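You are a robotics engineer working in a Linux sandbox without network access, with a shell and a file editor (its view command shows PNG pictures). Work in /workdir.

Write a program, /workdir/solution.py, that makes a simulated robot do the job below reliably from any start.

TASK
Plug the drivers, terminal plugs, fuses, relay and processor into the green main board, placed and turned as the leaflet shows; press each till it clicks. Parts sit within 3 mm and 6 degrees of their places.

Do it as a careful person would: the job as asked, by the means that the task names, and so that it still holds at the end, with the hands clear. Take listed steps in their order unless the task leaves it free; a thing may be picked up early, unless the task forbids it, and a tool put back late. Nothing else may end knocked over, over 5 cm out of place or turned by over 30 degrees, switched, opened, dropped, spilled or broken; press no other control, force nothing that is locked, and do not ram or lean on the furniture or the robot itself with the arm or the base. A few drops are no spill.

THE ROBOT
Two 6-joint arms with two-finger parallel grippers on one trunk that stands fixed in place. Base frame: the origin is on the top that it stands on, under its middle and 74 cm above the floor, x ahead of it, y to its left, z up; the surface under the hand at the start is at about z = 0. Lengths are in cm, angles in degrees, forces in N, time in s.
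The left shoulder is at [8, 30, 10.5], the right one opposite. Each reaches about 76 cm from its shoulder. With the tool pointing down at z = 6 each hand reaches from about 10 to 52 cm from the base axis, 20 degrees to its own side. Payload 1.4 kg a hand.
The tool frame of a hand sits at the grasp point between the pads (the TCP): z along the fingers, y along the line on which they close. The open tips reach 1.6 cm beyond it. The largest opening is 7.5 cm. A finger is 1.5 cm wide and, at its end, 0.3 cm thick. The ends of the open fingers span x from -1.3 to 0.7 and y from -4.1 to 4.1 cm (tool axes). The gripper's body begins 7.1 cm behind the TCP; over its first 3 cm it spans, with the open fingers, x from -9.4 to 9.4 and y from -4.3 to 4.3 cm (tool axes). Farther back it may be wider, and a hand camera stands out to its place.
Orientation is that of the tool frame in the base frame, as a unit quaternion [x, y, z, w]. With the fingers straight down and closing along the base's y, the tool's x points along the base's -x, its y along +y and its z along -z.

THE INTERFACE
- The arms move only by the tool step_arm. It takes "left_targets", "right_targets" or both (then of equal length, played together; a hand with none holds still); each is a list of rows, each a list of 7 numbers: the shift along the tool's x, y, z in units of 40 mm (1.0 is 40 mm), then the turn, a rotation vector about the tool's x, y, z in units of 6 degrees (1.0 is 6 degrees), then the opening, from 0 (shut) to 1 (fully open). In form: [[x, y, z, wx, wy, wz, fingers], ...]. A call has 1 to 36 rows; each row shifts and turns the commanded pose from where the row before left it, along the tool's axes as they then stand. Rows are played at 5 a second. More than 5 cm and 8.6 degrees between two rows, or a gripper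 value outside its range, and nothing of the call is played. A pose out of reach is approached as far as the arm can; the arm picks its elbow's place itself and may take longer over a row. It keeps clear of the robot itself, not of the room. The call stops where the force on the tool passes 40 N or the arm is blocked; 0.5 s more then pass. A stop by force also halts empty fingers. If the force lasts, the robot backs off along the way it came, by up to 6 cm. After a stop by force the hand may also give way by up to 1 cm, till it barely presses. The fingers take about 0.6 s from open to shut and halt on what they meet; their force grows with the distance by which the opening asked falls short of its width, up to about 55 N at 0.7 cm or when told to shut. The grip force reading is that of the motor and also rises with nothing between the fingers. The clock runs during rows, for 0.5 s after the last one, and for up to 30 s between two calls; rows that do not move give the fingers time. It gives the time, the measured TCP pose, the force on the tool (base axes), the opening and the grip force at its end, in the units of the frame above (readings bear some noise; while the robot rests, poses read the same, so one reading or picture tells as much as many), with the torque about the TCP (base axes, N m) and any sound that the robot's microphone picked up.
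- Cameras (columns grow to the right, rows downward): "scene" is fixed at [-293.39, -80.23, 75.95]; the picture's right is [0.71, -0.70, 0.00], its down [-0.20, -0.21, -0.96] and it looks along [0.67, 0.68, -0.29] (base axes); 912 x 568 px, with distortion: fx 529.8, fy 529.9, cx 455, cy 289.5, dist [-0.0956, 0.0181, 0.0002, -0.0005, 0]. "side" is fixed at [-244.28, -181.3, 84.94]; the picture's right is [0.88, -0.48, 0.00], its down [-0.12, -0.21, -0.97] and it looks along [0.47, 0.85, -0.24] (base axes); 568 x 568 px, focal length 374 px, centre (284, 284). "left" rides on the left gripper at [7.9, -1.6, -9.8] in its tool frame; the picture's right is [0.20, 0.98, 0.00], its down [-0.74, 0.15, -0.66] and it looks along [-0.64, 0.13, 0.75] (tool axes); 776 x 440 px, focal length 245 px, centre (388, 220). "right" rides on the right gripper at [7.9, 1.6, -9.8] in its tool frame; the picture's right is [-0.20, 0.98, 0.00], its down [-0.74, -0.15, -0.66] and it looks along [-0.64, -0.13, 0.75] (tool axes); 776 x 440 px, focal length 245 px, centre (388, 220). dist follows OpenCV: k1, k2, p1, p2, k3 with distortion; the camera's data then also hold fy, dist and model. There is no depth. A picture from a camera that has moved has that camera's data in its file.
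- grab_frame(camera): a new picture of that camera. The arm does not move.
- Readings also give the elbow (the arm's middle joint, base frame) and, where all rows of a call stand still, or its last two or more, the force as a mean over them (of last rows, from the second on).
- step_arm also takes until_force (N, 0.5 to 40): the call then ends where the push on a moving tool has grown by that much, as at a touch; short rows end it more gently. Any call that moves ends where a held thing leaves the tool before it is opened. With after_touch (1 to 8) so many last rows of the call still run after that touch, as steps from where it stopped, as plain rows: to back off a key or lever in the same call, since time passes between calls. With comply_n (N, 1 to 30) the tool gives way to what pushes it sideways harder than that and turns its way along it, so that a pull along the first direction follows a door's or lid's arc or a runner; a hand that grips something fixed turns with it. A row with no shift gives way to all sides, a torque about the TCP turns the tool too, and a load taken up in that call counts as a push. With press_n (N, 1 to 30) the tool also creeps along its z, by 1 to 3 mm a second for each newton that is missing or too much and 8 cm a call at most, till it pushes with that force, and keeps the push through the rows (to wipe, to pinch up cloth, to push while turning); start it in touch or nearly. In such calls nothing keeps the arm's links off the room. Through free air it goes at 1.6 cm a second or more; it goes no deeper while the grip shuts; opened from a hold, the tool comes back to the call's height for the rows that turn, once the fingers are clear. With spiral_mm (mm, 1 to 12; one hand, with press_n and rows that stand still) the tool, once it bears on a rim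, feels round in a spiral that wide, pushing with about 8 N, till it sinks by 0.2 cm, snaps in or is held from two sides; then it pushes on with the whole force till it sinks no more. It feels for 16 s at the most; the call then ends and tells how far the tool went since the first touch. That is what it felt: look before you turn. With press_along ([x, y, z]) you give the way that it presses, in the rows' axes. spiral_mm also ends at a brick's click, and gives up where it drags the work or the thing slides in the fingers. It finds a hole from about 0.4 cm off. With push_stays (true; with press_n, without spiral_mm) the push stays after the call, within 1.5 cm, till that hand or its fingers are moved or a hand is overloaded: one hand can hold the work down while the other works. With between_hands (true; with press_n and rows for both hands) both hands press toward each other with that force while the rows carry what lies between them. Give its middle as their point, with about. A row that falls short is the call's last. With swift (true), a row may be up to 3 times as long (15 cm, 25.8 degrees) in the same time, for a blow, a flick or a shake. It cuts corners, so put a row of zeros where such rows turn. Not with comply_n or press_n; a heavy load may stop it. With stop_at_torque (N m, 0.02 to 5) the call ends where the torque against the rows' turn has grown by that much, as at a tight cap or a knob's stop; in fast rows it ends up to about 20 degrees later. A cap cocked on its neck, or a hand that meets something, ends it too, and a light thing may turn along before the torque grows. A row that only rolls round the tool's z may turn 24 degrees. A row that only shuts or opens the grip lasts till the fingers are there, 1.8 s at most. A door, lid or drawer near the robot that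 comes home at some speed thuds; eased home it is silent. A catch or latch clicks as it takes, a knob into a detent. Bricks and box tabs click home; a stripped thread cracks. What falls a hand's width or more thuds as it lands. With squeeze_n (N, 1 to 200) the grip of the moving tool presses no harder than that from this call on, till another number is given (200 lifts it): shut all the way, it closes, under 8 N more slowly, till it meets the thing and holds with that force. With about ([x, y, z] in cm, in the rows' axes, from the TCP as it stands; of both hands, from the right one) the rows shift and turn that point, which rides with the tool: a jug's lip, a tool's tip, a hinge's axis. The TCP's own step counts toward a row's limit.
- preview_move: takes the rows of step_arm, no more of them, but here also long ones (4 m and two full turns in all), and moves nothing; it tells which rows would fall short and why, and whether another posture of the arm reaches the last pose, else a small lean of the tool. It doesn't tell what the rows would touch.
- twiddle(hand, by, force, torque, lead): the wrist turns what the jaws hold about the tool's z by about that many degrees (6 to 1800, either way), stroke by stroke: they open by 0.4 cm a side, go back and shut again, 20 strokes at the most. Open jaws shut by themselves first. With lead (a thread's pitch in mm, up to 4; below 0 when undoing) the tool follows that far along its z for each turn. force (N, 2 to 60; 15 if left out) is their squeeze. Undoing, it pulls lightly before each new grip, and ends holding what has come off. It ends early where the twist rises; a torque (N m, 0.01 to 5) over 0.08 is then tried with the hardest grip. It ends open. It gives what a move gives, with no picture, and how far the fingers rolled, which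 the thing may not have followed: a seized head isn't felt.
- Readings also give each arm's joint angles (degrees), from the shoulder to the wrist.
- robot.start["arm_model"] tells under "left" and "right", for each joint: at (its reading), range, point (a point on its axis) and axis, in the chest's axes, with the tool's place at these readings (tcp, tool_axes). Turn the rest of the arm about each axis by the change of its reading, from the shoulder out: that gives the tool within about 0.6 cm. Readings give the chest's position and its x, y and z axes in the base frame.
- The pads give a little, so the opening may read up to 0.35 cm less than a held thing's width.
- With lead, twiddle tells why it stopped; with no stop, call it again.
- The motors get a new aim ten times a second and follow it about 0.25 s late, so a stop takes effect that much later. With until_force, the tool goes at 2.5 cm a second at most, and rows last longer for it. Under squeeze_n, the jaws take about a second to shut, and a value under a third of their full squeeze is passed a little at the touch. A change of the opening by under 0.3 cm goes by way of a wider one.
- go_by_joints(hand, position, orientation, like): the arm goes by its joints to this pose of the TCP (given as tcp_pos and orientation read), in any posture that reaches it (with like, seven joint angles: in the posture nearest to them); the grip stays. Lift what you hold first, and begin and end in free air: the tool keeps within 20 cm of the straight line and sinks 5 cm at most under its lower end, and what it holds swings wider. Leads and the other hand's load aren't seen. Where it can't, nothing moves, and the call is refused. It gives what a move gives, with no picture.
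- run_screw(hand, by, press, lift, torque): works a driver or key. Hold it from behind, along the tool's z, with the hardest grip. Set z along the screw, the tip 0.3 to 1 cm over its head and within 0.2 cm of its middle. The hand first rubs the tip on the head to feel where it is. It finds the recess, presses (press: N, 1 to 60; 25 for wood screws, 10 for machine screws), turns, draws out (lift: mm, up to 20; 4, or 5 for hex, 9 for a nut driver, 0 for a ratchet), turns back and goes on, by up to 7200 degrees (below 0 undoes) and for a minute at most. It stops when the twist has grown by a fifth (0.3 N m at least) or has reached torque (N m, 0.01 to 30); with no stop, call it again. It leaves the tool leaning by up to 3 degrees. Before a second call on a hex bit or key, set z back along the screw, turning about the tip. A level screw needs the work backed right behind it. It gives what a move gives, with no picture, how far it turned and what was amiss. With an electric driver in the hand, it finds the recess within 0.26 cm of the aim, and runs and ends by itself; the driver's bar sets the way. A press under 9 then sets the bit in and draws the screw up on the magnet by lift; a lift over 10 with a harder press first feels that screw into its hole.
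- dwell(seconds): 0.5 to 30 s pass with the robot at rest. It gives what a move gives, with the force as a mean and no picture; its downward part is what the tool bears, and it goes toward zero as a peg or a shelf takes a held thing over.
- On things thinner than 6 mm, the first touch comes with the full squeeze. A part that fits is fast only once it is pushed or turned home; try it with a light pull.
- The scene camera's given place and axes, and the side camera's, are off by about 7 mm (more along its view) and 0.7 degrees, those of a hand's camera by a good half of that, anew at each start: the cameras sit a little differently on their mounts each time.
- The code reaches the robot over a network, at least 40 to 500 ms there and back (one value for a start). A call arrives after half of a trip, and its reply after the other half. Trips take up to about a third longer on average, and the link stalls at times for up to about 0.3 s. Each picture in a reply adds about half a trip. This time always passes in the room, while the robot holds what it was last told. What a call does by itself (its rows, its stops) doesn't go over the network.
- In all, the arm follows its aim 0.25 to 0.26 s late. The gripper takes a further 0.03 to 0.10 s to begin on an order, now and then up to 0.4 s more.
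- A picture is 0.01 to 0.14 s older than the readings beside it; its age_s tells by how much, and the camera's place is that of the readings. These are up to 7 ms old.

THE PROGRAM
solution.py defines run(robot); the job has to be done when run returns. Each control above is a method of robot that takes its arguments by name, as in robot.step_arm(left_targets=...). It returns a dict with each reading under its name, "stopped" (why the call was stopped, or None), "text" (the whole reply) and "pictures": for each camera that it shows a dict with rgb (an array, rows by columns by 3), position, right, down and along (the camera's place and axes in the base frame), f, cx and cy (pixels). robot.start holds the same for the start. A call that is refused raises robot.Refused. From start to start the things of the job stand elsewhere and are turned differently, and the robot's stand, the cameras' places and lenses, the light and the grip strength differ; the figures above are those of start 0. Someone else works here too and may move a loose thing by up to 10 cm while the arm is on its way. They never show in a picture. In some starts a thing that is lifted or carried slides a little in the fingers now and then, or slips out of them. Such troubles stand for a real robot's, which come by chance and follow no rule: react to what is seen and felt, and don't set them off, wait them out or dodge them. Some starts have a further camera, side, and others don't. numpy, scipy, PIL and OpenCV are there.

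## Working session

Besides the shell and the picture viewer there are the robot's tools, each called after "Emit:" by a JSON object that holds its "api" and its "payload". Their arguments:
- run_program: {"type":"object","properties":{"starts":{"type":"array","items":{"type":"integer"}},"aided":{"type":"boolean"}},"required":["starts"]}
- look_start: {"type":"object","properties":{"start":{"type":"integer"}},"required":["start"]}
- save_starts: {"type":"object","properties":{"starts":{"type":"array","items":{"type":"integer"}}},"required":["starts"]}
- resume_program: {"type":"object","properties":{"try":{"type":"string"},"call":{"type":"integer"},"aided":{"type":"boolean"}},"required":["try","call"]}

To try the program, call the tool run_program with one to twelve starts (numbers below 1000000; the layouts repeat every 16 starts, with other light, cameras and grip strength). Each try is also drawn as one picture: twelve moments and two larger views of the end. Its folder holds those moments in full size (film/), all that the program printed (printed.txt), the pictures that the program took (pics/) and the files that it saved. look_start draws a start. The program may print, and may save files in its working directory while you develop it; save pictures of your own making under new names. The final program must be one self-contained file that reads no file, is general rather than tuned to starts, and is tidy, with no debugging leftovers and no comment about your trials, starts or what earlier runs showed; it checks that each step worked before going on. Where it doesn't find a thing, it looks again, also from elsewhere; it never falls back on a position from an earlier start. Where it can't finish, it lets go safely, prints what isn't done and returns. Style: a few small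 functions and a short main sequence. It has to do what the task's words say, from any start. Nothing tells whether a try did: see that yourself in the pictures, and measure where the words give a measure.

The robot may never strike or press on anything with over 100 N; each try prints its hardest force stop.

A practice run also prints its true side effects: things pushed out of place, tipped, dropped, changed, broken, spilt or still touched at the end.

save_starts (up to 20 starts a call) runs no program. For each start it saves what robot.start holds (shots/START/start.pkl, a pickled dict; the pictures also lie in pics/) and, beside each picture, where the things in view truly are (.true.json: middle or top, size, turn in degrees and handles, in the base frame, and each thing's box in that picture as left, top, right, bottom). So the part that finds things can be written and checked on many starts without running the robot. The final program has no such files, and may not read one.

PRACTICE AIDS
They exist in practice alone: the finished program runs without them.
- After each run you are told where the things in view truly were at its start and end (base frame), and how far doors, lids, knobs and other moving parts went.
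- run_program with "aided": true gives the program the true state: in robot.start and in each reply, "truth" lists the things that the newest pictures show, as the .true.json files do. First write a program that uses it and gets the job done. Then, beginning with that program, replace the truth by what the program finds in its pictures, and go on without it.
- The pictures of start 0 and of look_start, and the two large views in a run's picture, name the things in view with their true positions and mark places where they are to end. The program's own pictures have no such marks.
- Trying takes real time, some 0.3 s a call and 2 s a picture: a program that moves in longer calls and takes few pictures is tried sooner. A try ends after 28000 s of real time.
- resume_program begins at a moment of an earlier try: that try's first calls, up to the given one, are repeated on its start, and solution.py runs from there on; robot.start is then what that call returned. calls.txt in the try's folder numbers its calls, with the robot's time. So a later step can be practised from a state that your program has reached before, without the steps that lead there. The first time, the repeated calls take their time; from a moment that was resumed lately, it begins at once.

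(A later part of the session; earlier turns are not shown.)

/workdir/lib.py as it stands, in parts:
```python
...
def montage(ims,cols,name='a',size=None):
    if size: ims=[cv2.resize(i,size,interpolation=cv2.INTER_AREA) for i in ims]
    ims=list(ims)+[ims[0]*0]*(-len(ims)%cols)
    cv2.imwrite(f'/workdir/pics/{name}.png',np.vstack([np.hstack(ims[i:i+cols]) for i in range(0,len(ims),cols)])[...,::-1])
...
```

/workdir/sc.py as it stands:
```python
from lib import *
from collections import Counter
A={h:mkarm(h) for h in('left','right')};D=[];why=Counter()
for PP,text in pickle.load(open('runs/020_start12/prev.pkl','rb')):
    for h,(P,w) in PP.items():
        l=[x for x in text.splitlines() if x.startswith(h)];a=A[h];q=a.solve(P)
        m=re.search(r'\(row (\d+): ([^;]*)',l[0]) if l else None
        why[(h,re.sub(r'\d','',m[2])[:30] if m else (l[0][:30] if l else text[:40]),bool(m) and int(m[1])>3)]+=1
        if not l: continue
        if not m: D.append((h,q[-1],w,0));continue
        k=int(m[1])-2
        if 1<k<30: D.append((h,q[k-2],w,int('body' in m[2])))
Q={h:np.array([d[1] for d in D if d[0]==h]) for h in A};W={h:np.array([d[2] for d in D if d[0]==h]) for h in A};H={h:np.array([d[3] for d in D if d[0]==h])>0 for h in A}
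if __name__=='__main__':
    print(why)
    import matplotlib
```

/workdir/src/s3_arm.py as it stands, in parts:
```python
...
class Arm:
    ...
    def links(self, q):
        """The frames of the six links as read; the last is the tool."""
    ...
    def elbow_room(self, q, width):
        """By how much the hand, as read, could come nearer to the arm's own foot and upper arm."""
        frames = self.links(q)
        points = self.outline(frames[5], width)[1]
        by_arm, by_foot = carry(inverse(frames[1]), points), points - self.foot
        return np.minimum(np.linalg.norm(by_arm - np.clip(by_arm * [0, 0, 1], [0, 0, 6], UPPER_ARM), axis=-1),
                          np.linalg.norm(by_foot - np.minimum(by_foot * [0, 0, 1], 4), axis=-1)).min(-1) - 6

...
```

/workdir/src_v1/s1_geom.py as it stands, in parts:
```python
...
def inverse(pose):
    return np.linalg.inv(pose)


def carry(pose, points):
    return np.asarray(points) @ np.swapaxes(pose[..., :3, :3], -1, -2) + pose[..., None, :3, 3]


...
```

View /workdir/pics/a.png

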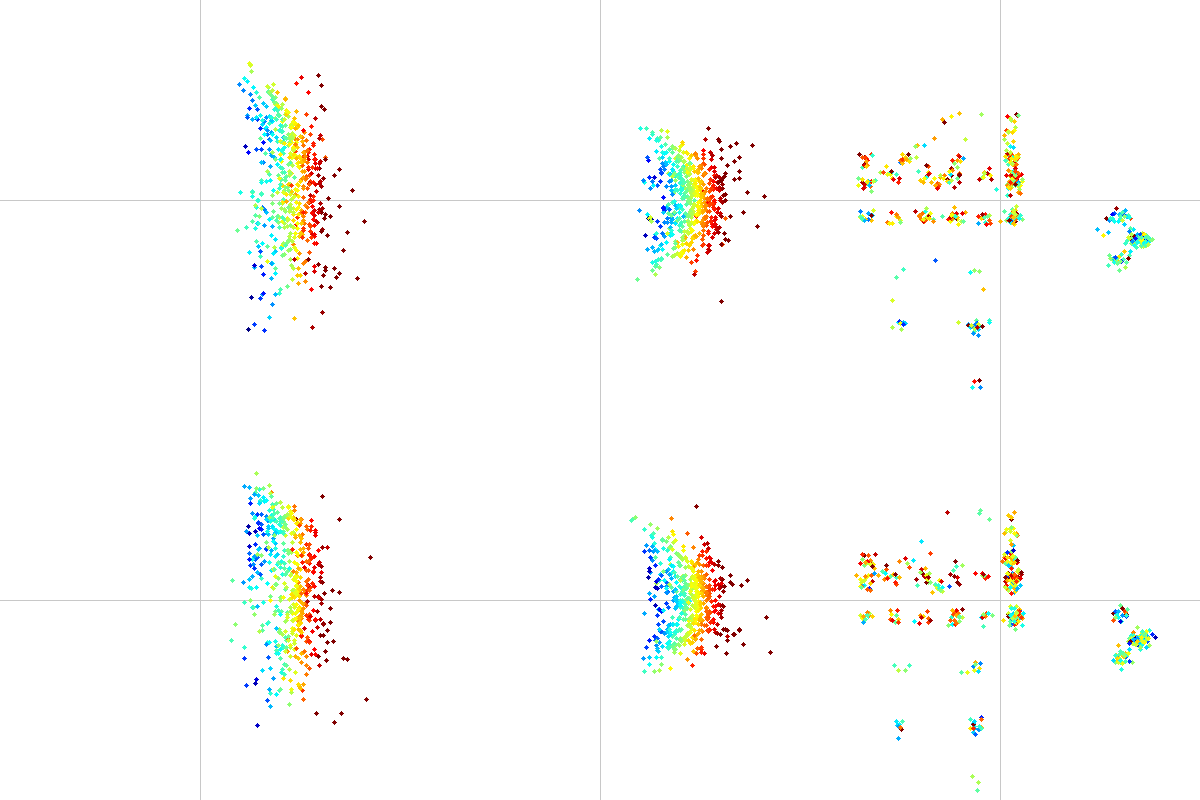

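```bash
cd /workdir && cat > t.py <<'E'
from sc import *
T0,T1,WW,HH,RR=[],[],[],[],[]
for h,a in A.items():
    F=a.links(Q[h]);M=np.diag([1,a.side,1,1.]);T0.append(M@inverse(F[0])@F[5]@M);T1.append(M@inverse(F[1])@F[5]@M);WW.append(W[h]);HH.append(H[h]);RR.append(np.c_[a.elbow_room(Q[h],W[h]),a.elbow_room(Q[h],7.5)])
T0,T1,WW,HH,RR=map(np.concatenate,(T0,T1,WW,HH,RR))
for lo in (0,2,4,6): m=HH&(WW>lo)&(WW<lo+2);print(lo,np.percentile(RR[m],[2,50,98],axis=0).T.ravel())
# hand points that never come within each distance: carve in the tool frame against the shoulder centre
ims=[]
for c in ([2,0,0],[0,0,-6]):
    p=carry(inverse(T0),[c])[:,0]
    for z0 in (-16,-11,-7,-3):
        im=np.full((330,330,3),255,np.uint8);cv2.rectangle(im,(200-77,165-36),(208,165+36),(150,150,150))
        for x,w,h in zip(p,WW,HH):
            if z0<x[2]<z0+4 and h: cv2.circle(im,(int(200+x[0]*8),int(165-x[1]*8)),2,cv2.applyColorMap(np.uint8([[w*34]]),cv2.COLORMAP_JET)[0,0,::-1].tolist(),-1)
        ims.append(im)
montage(ims,4);pickle.dump((T0,T1,WW,HH),open('sc.pkl','wb'))
E
export OMP_NUM_THREADS=1; python3 t.py
```

```text
0 [-1.25  0.91  3.54 -1.75  0.26  3.15]
2 [-1.48  0.89  4.12 -1.82  0.35  3.11]
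4 [-1.11  0.71  2.85 -1.51  0.21  2.04]
6 [-1.43  0.63  3.75 -1.45  0.41  3.37]
```

View /workdir/pics/a.png

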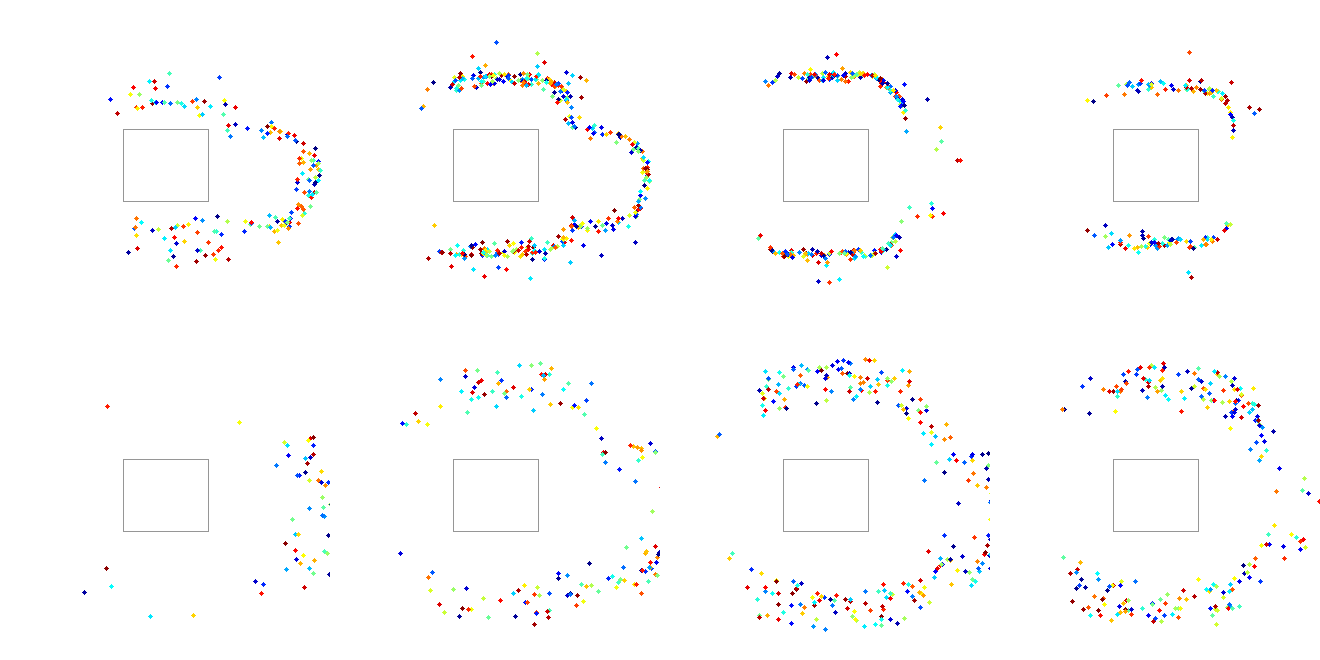

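```bash
cd /workdir && wc -l src/*.py && ls
```

```text
   61 src/dev.py
   56 src/kin0.py
  103 src/s1_geom.py
  136 src/s2_models.py
  199 src/s3_arm.py
  340 src/s4_vision.py
  256 src/s5_plan.py
  188 src/s6_scene.py
  314 src/s7_job.py
   95 src/vis0.py
 1748 total
ba.py
bm.py
build.py
cal.py
calib.py
crop.py
d4
d5
e.py
exp
fake.py
k0.py
km.py
lay.py
lg.py
lib.py
pics
pm.py
pv.py
runs
sc.pkl
sc.py
shots
show.py
slip.py
sm.py
solution.py
src
src_v1
start0
t.py
t10.py
t2.py
t3.py
t4.py
t5.pkl
t5.py
t6.py
t7.py
t8.out
t8.py
t9.py
```

```bash
cd /workdir && cat src/s3*.py
```

```text
# ---------------------------------------------------------------- the arm

JOINT_LOW = np.array([-140, -80, 22, -86, 5, -116])
JOINT_HIGH = np.array([140, 112, 165, 86, 175, 116])
JOINT_GIVE = np.degrees(.01 / np.array([80, 80, 80, 10, 10, 10]))  # per N cm
UPPER_ARM, FOREARM, WRIST = 26.4, np.array([24.5, 6.]), 7.4
FLANGE = DOWN @ shift(4.4, 0, 16.62)
FULL_OPENING = 7.5
# Cross sections of a finger from its tip back: z, least x, greatest x, thickness.
FINGER = np.array([(1.6, -.55, .55, .25), (.5, -1.4, .6, .55), (-.7, -2.3, .65, .9), (-2, -3.4, .7, 1.4),
                   (-3.3, -4.6, .8, 1.9), (-5.1, -6.8, .85, 2.45), (-6.9, -9.5, .9, 2.45)])
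# What the readings miss: joint offsets, joint sag per cm of lever, the camera's mount, the arm's foot.
USUAL_ERRORS = np.r_[[0] * 6, 0, .01, .003, .04, .05, 0, [0] * 6, 0, 0, -.1, 0, -1, 0]
ERROR_SPREAD = np.r_[.1, .7, .7, 2.5, 2.5, 2.5, 0, .007, .01, .02, .02, .02, [.4] * 3, [.35] * 3, 0, 0, .2, .4, .5, 0]


def finger_points(width):
    """Corners of both fingers in the tool frame, by finger and cross section."""
    return np.array([[[(x, side * (width / 2 + y), z) for x in (x0, x1) for y in (0, thick)]
                      for z, x0, x1, thick in FINGER] for side in (-1, 1)])


class Arm:
    """One arm: its kinematics as read and as calibrated, and its moves."""

    def __init__(self, robot, name):
        self.robot, self.name, self.reply = robot, name, robot.start
        self.side = 1 if name == 'left' else -1
        self.foot = np.array([6., 30. * self.side, 10.5])
        self.aim, self.adrift, self.opening = self.reading(), True, FULL_OPENING
        self.given_mount = inverse(self.aim) @ camera_pose(robot.start['pictures'][name])
        self.errors, self.droop, self.held = USUAL_ERRORS, 0, None
        self.clicks, self.regrips, self.mishaps = 0, 0, []

    def reading(self):
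        pose = shift(*self.reply[self.name + '_tcp_pos'])
        pose[:3, :3] = Rotation.from_quat(self.reply[self.name + '_orientation']).as_matrix()
        return pose

    def width(self):
        return self.reply[self.name + '_grip_width']

    def push(self):
        return self.reply[self.name + '_ft_force'][2]

    def joints(self):
        return self.solve(self.reading())

    def mount(self):
        return self.given_mount @ from_vector(self.errors[12:18])

    def links(self, q):
        """The frames of the six links as read; the last is the tool."""
        a, b, c, d, e, f = np.moveaxis(q, -1, 0)
        frames = [shift(*self.foot) @ spin('z', -self.side * a)]
        for step in (shift(2) @ spin('y', b), shift(z=UPPER_ARM) @ spin('y', c - 90),
                     shift(FOREARM[0], 0, FOREARM[1]) @ spin('y', d - 90),
                     shift(z=-WRIST) @ spin('x', self.side * (e - 90)), spin('z', self.side * f) @ FLANGE):
            frames.append(frames[-1] @ step)
        return frames

    def solve(self, pose):
        """The joint angles at which the tool reads this pose; beyond reach the elbow comes out straight."""
        wrist = shift(*-self.foot) @ pose @ inverse(FLANGE)
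        turn = heading(wrist[..., :3, 3])
        m = spin('z', -turn) @ wrist
        pitch, lean = np.arctan2(m[..., 0, 2], m[..., 2, 2]), np.arcsin(np.clip(-m[..., 1, 2], -1, 1))
        x, z = m[..., 0, 3] - 2 + WRIST * np.sin(pitch), m[..., 2, 3] + WRIST * np.cos(pitch)
        fore = np.hypot(*FOREARM)
        bend = np.arccos(np.clip((x * x + z * z - UPPER_ARM ** 2 - fore ** 2) / (2 * UPPER_ARM * fore), -1, 1))
        shoulder = np.degrees(np.arctan2(x, z) - np.arctan2(fore * np.sin(bend), UPPER_ARM + fore * np.cos(bend)))
        elbow = np.degrees(bend) + heading(FOREARM)
        return np.stack([-self.side * turn, shoulder, elbow, np.degrees(pitch) - shoulder - elbow + 180,
                         90 + self.side * np.degrees(lean), self.side * heading(m[..., 1, 1::-1])], -1)

    def deflection(self, q):
        """By how much the joints truly stand off their readings."""
        frames = self.links(q)
        hand = carry(frames[5], [(-4.4, 0, -9)])[..., 0, :]
        levers = [np.cross(hand - frame[..., :3, 3], frame[..., :3, axis])[..., 2]
                  for frame, axis in zip(frames, (2, 1, 1, 1, 0, 2))]
        return self.errors[:6] + self.errors[6:12] * np.stack(levers, -1) * [0, 1, 1, 1, self.side, self.side]

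    def tool(self, q=None):
        """Where the tool truly is at these joint readings, or now."""
        q = self.joints() if q is None else q
        return self.stance() @ self.links(q + self.deflection(q))[5]

    def stance(self):
        return shift(*self.foot) @ from_vector(self.errors[18:]) @ shift(*-self.foot)

    def posture(self, pose):
        """The joint readings at which the tool truly has this pose."""
        q = self.solve(inverse(self.stance()) @ pose)
        return q - self.deflection(q)

    def leeway(self, pose):
        """Degrees left to the nearest joint stop at this pose; below 0 it is out of reach."""
        q = self.posture(pose)
        return np.minimum(q - JOINT_LOW, JOINT_HIGH - q).min(-1) - 10 * np.maximum(distance(self.tool(q), pose) - .2, 0)

    def hand(self, width):
        """Points on the fingertips, and points on the rest of the hand, in the tool frame."""
        fingers = finger_points(0)
        fingers = np.concatenate([fingers, (fingers[:, 1:] + fingers[:, :-1]) / 2], 1)
        fingers = np.concatenate([fingers, (fingers[:, :, :2] + fingers[:, :, 2:]) / 2], 2).reshape(-1, 3)
        camera = carry(self.mount(), list(product((-1.4, 0, 1.4), (-1, 0, 1), (-2.2, 0))))
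        housing = [*product(np.linspace(-9.6, 1, 6), (-4.5, 4.5), (-6.3, -9.2)), *product([1], (-2.2, 0, 2.2), [-6.3]),
                   *product([-9.5], np.linspace(-4.5, 4.5, 5), [-5.2]), *product((-7, -1.8), (-2.6, 2.6), (-13, -17, -21))]
        shut = np.array([*fingers, *camera, *housing])
        sides = np.repeat([(0, -1, 0), (0, 1, 0), (0, 0, 0)], [len(fingers) // 2] * 2 + [len(shut) - len(fingers)], 0)
        points, tips = shut + np.multiply.outer(width / 2, sides), shut[:, 2] > -1.5
        return points[..., tips, :], points[..., ~tips, :]

    def outline(self, tool, width):
        """The same in the base frame, with the wrist."""
        tips, rest = self.hand(width)
        wrist = carry(self.links(self.solve(tool))[3], list(product((-3, 4, 10), (-3, 3), (-10, 0))))
        return carry(tool, tips), np.concatenate([carry(tool, rest), wrist], -2)

    def elbow_room(self, q, width):
        """By how much the hand, as read, could come nearer to the arm's own foot and upper arm."""
        frames = self.links(q)
        points = self.outline(frames[5], width)[1]
        by_arm, by_foot = carry(inverse(frames[1]), points), points - self.foot
        return np.minimum(np.linalg.norm(by_arm - np.clip(by_arm * [0, 0, 1], [0, 0, 6], UPPER_ARM), axis=-1),
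                          np.linalg.norm(by_foot - np.minimum(by_foot * [0, 0, 1], 4), axis=-1)).min(-1) - 6

    def play(self, poses):
        """Commands these poses (as read), each in one row if a row can go that far."""
        steps = []
        for start, end in zip([self.aim, *poses], poses):
            count = int(max(distance(start, end) / 4.7, angle_between(start, end) / 8.3)) + 1
            steps += [nudge(start, gap(start, end) * (i + 1) / count) for i in range(count)]
        for first in range(0, len(steps), 36):
            aims = [self.aim, *steps[first:first + 36]]
            rows = [np.r_[gap(np.eye(4), inverse(start) @ end) / [4, 4, 4, 6, 6, 6], self.opening / FULL_OPENING].tolist()
                    for start, end in zip(aims, aims[1:])]
            self.reply, self.aim = self.robot.step_arm(**{self.name + '_targets': rows}), aims[-1]
            self.clicks += 'snap' in self.reply['text'] or 'click' in self.reply['text']
            if self.reply['stopped'] or 'out of reach' in self.reply['text']:
                self.aim, self.adrift = self.reading(), True
                self.fail(self.reply['stopped'] or 'the arm fell short')

    def fail(self, reason):
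        """Gives a step up, and shuns the present pose in the next plans."""
        self.mishaps.append(self.tool())
        raise Setback(reason)

    def anchor(self):
        """After a call that was cut short, makes the commanded pose known again."""
        if self.adrift:
            self.reply = self.robot.go_by_joints(hand=self.name, position=self.aim[:3, 3].tolist(),
                                                 orientation=Rotation.from_matrix(self.aim[:3, :3]).as_quat().tolist())
            self.adrift = False

    def spaced(self, postures, stride):
        """Poses (as read) along straight joint moves through the postures, a row apart."""
        line = np.vstack([np.linspace(a, b, 30) for a, b in zip(postures, postures[1:])])
        poses = self.links(line)[5]
        rows = np.maximum(distance(poses[1:], poses[:-1]) / stride, angle_between(poses[1:], poses[:-1]) / 8)
        rows = np.r_[0, np.cumsum(np.maximum(rows, np.abs(np.diff(line, axis=0)).max(1) / 14))]
        marks = np.linspace(0, rows[-1], int(rows[-1]) + 2)[1:]
        return list(self.links(np.stack([np.interp(marks, rows, joint) for joint in line.T], 1))[5])

    def follow(self, *legs, stride=4.):
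        """Moves through runs of postures, without cutting the corners between the runs."""
        starts = [self.solve(self.aim)] + [leg[-1] for leg in legs]
        self.play([pose for start, leg in zip(starts, legs) for pose in self.spaced([start, *leg], stride)])

    def slide(self, pose, stride=1.5):
        """A short straight move to a true pose."""
        start = self.tool(self.solve(self.aim))
        self.follow([self.posture(nudge(start, gap(start, pose) * share)) for share in (.3, .7, 1)], stride=stride)

    def settle(self, pose, within):
        """Brings the tool exactly to a true pose nearby; a fading quiver frees the joints from their friction."""
        target = pose
        for _ in range(3):
            quiver = np.outer([0, .5, -.45, .4, -.35, .25, 0], [1, 1, -1, 1, 1, 1])
            self.play(self.links(self.posture(target) + quiver)[5])
            self.droop = self.solve(self.aim) - self.joints()
            if distance(self.tool(), pose) < within:
                return
            target = nudge(target, .8 * np.clip(gap(self.tool(), pose), -.8, .8))

    def bear(self, poses, point, forces):
        """Goes through true poses while that point of the tool bears straight down with these forces; the
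        commands run ahead by as much as each joint gives, so that the hand does not tilt."""
        q = self.posture(poses)
        heights = carry(self.links(q[:, None] + np.eye(7, 6) / 10)[5], [point])[..., 0, 2]
        levers = np.degrees(heights[:, :6] - heights[:, 6:]) * 10
        self.play(self.links(np.clip(q + self.droop - np.c_[forces] * levers * JOINT_GIVE, JOINT_LOW, JOINT_HIGH))[5])

    def grip(self, opening):
        self.opening = min(opening, FULL_OPENING)
        self.play([self.aim])
```

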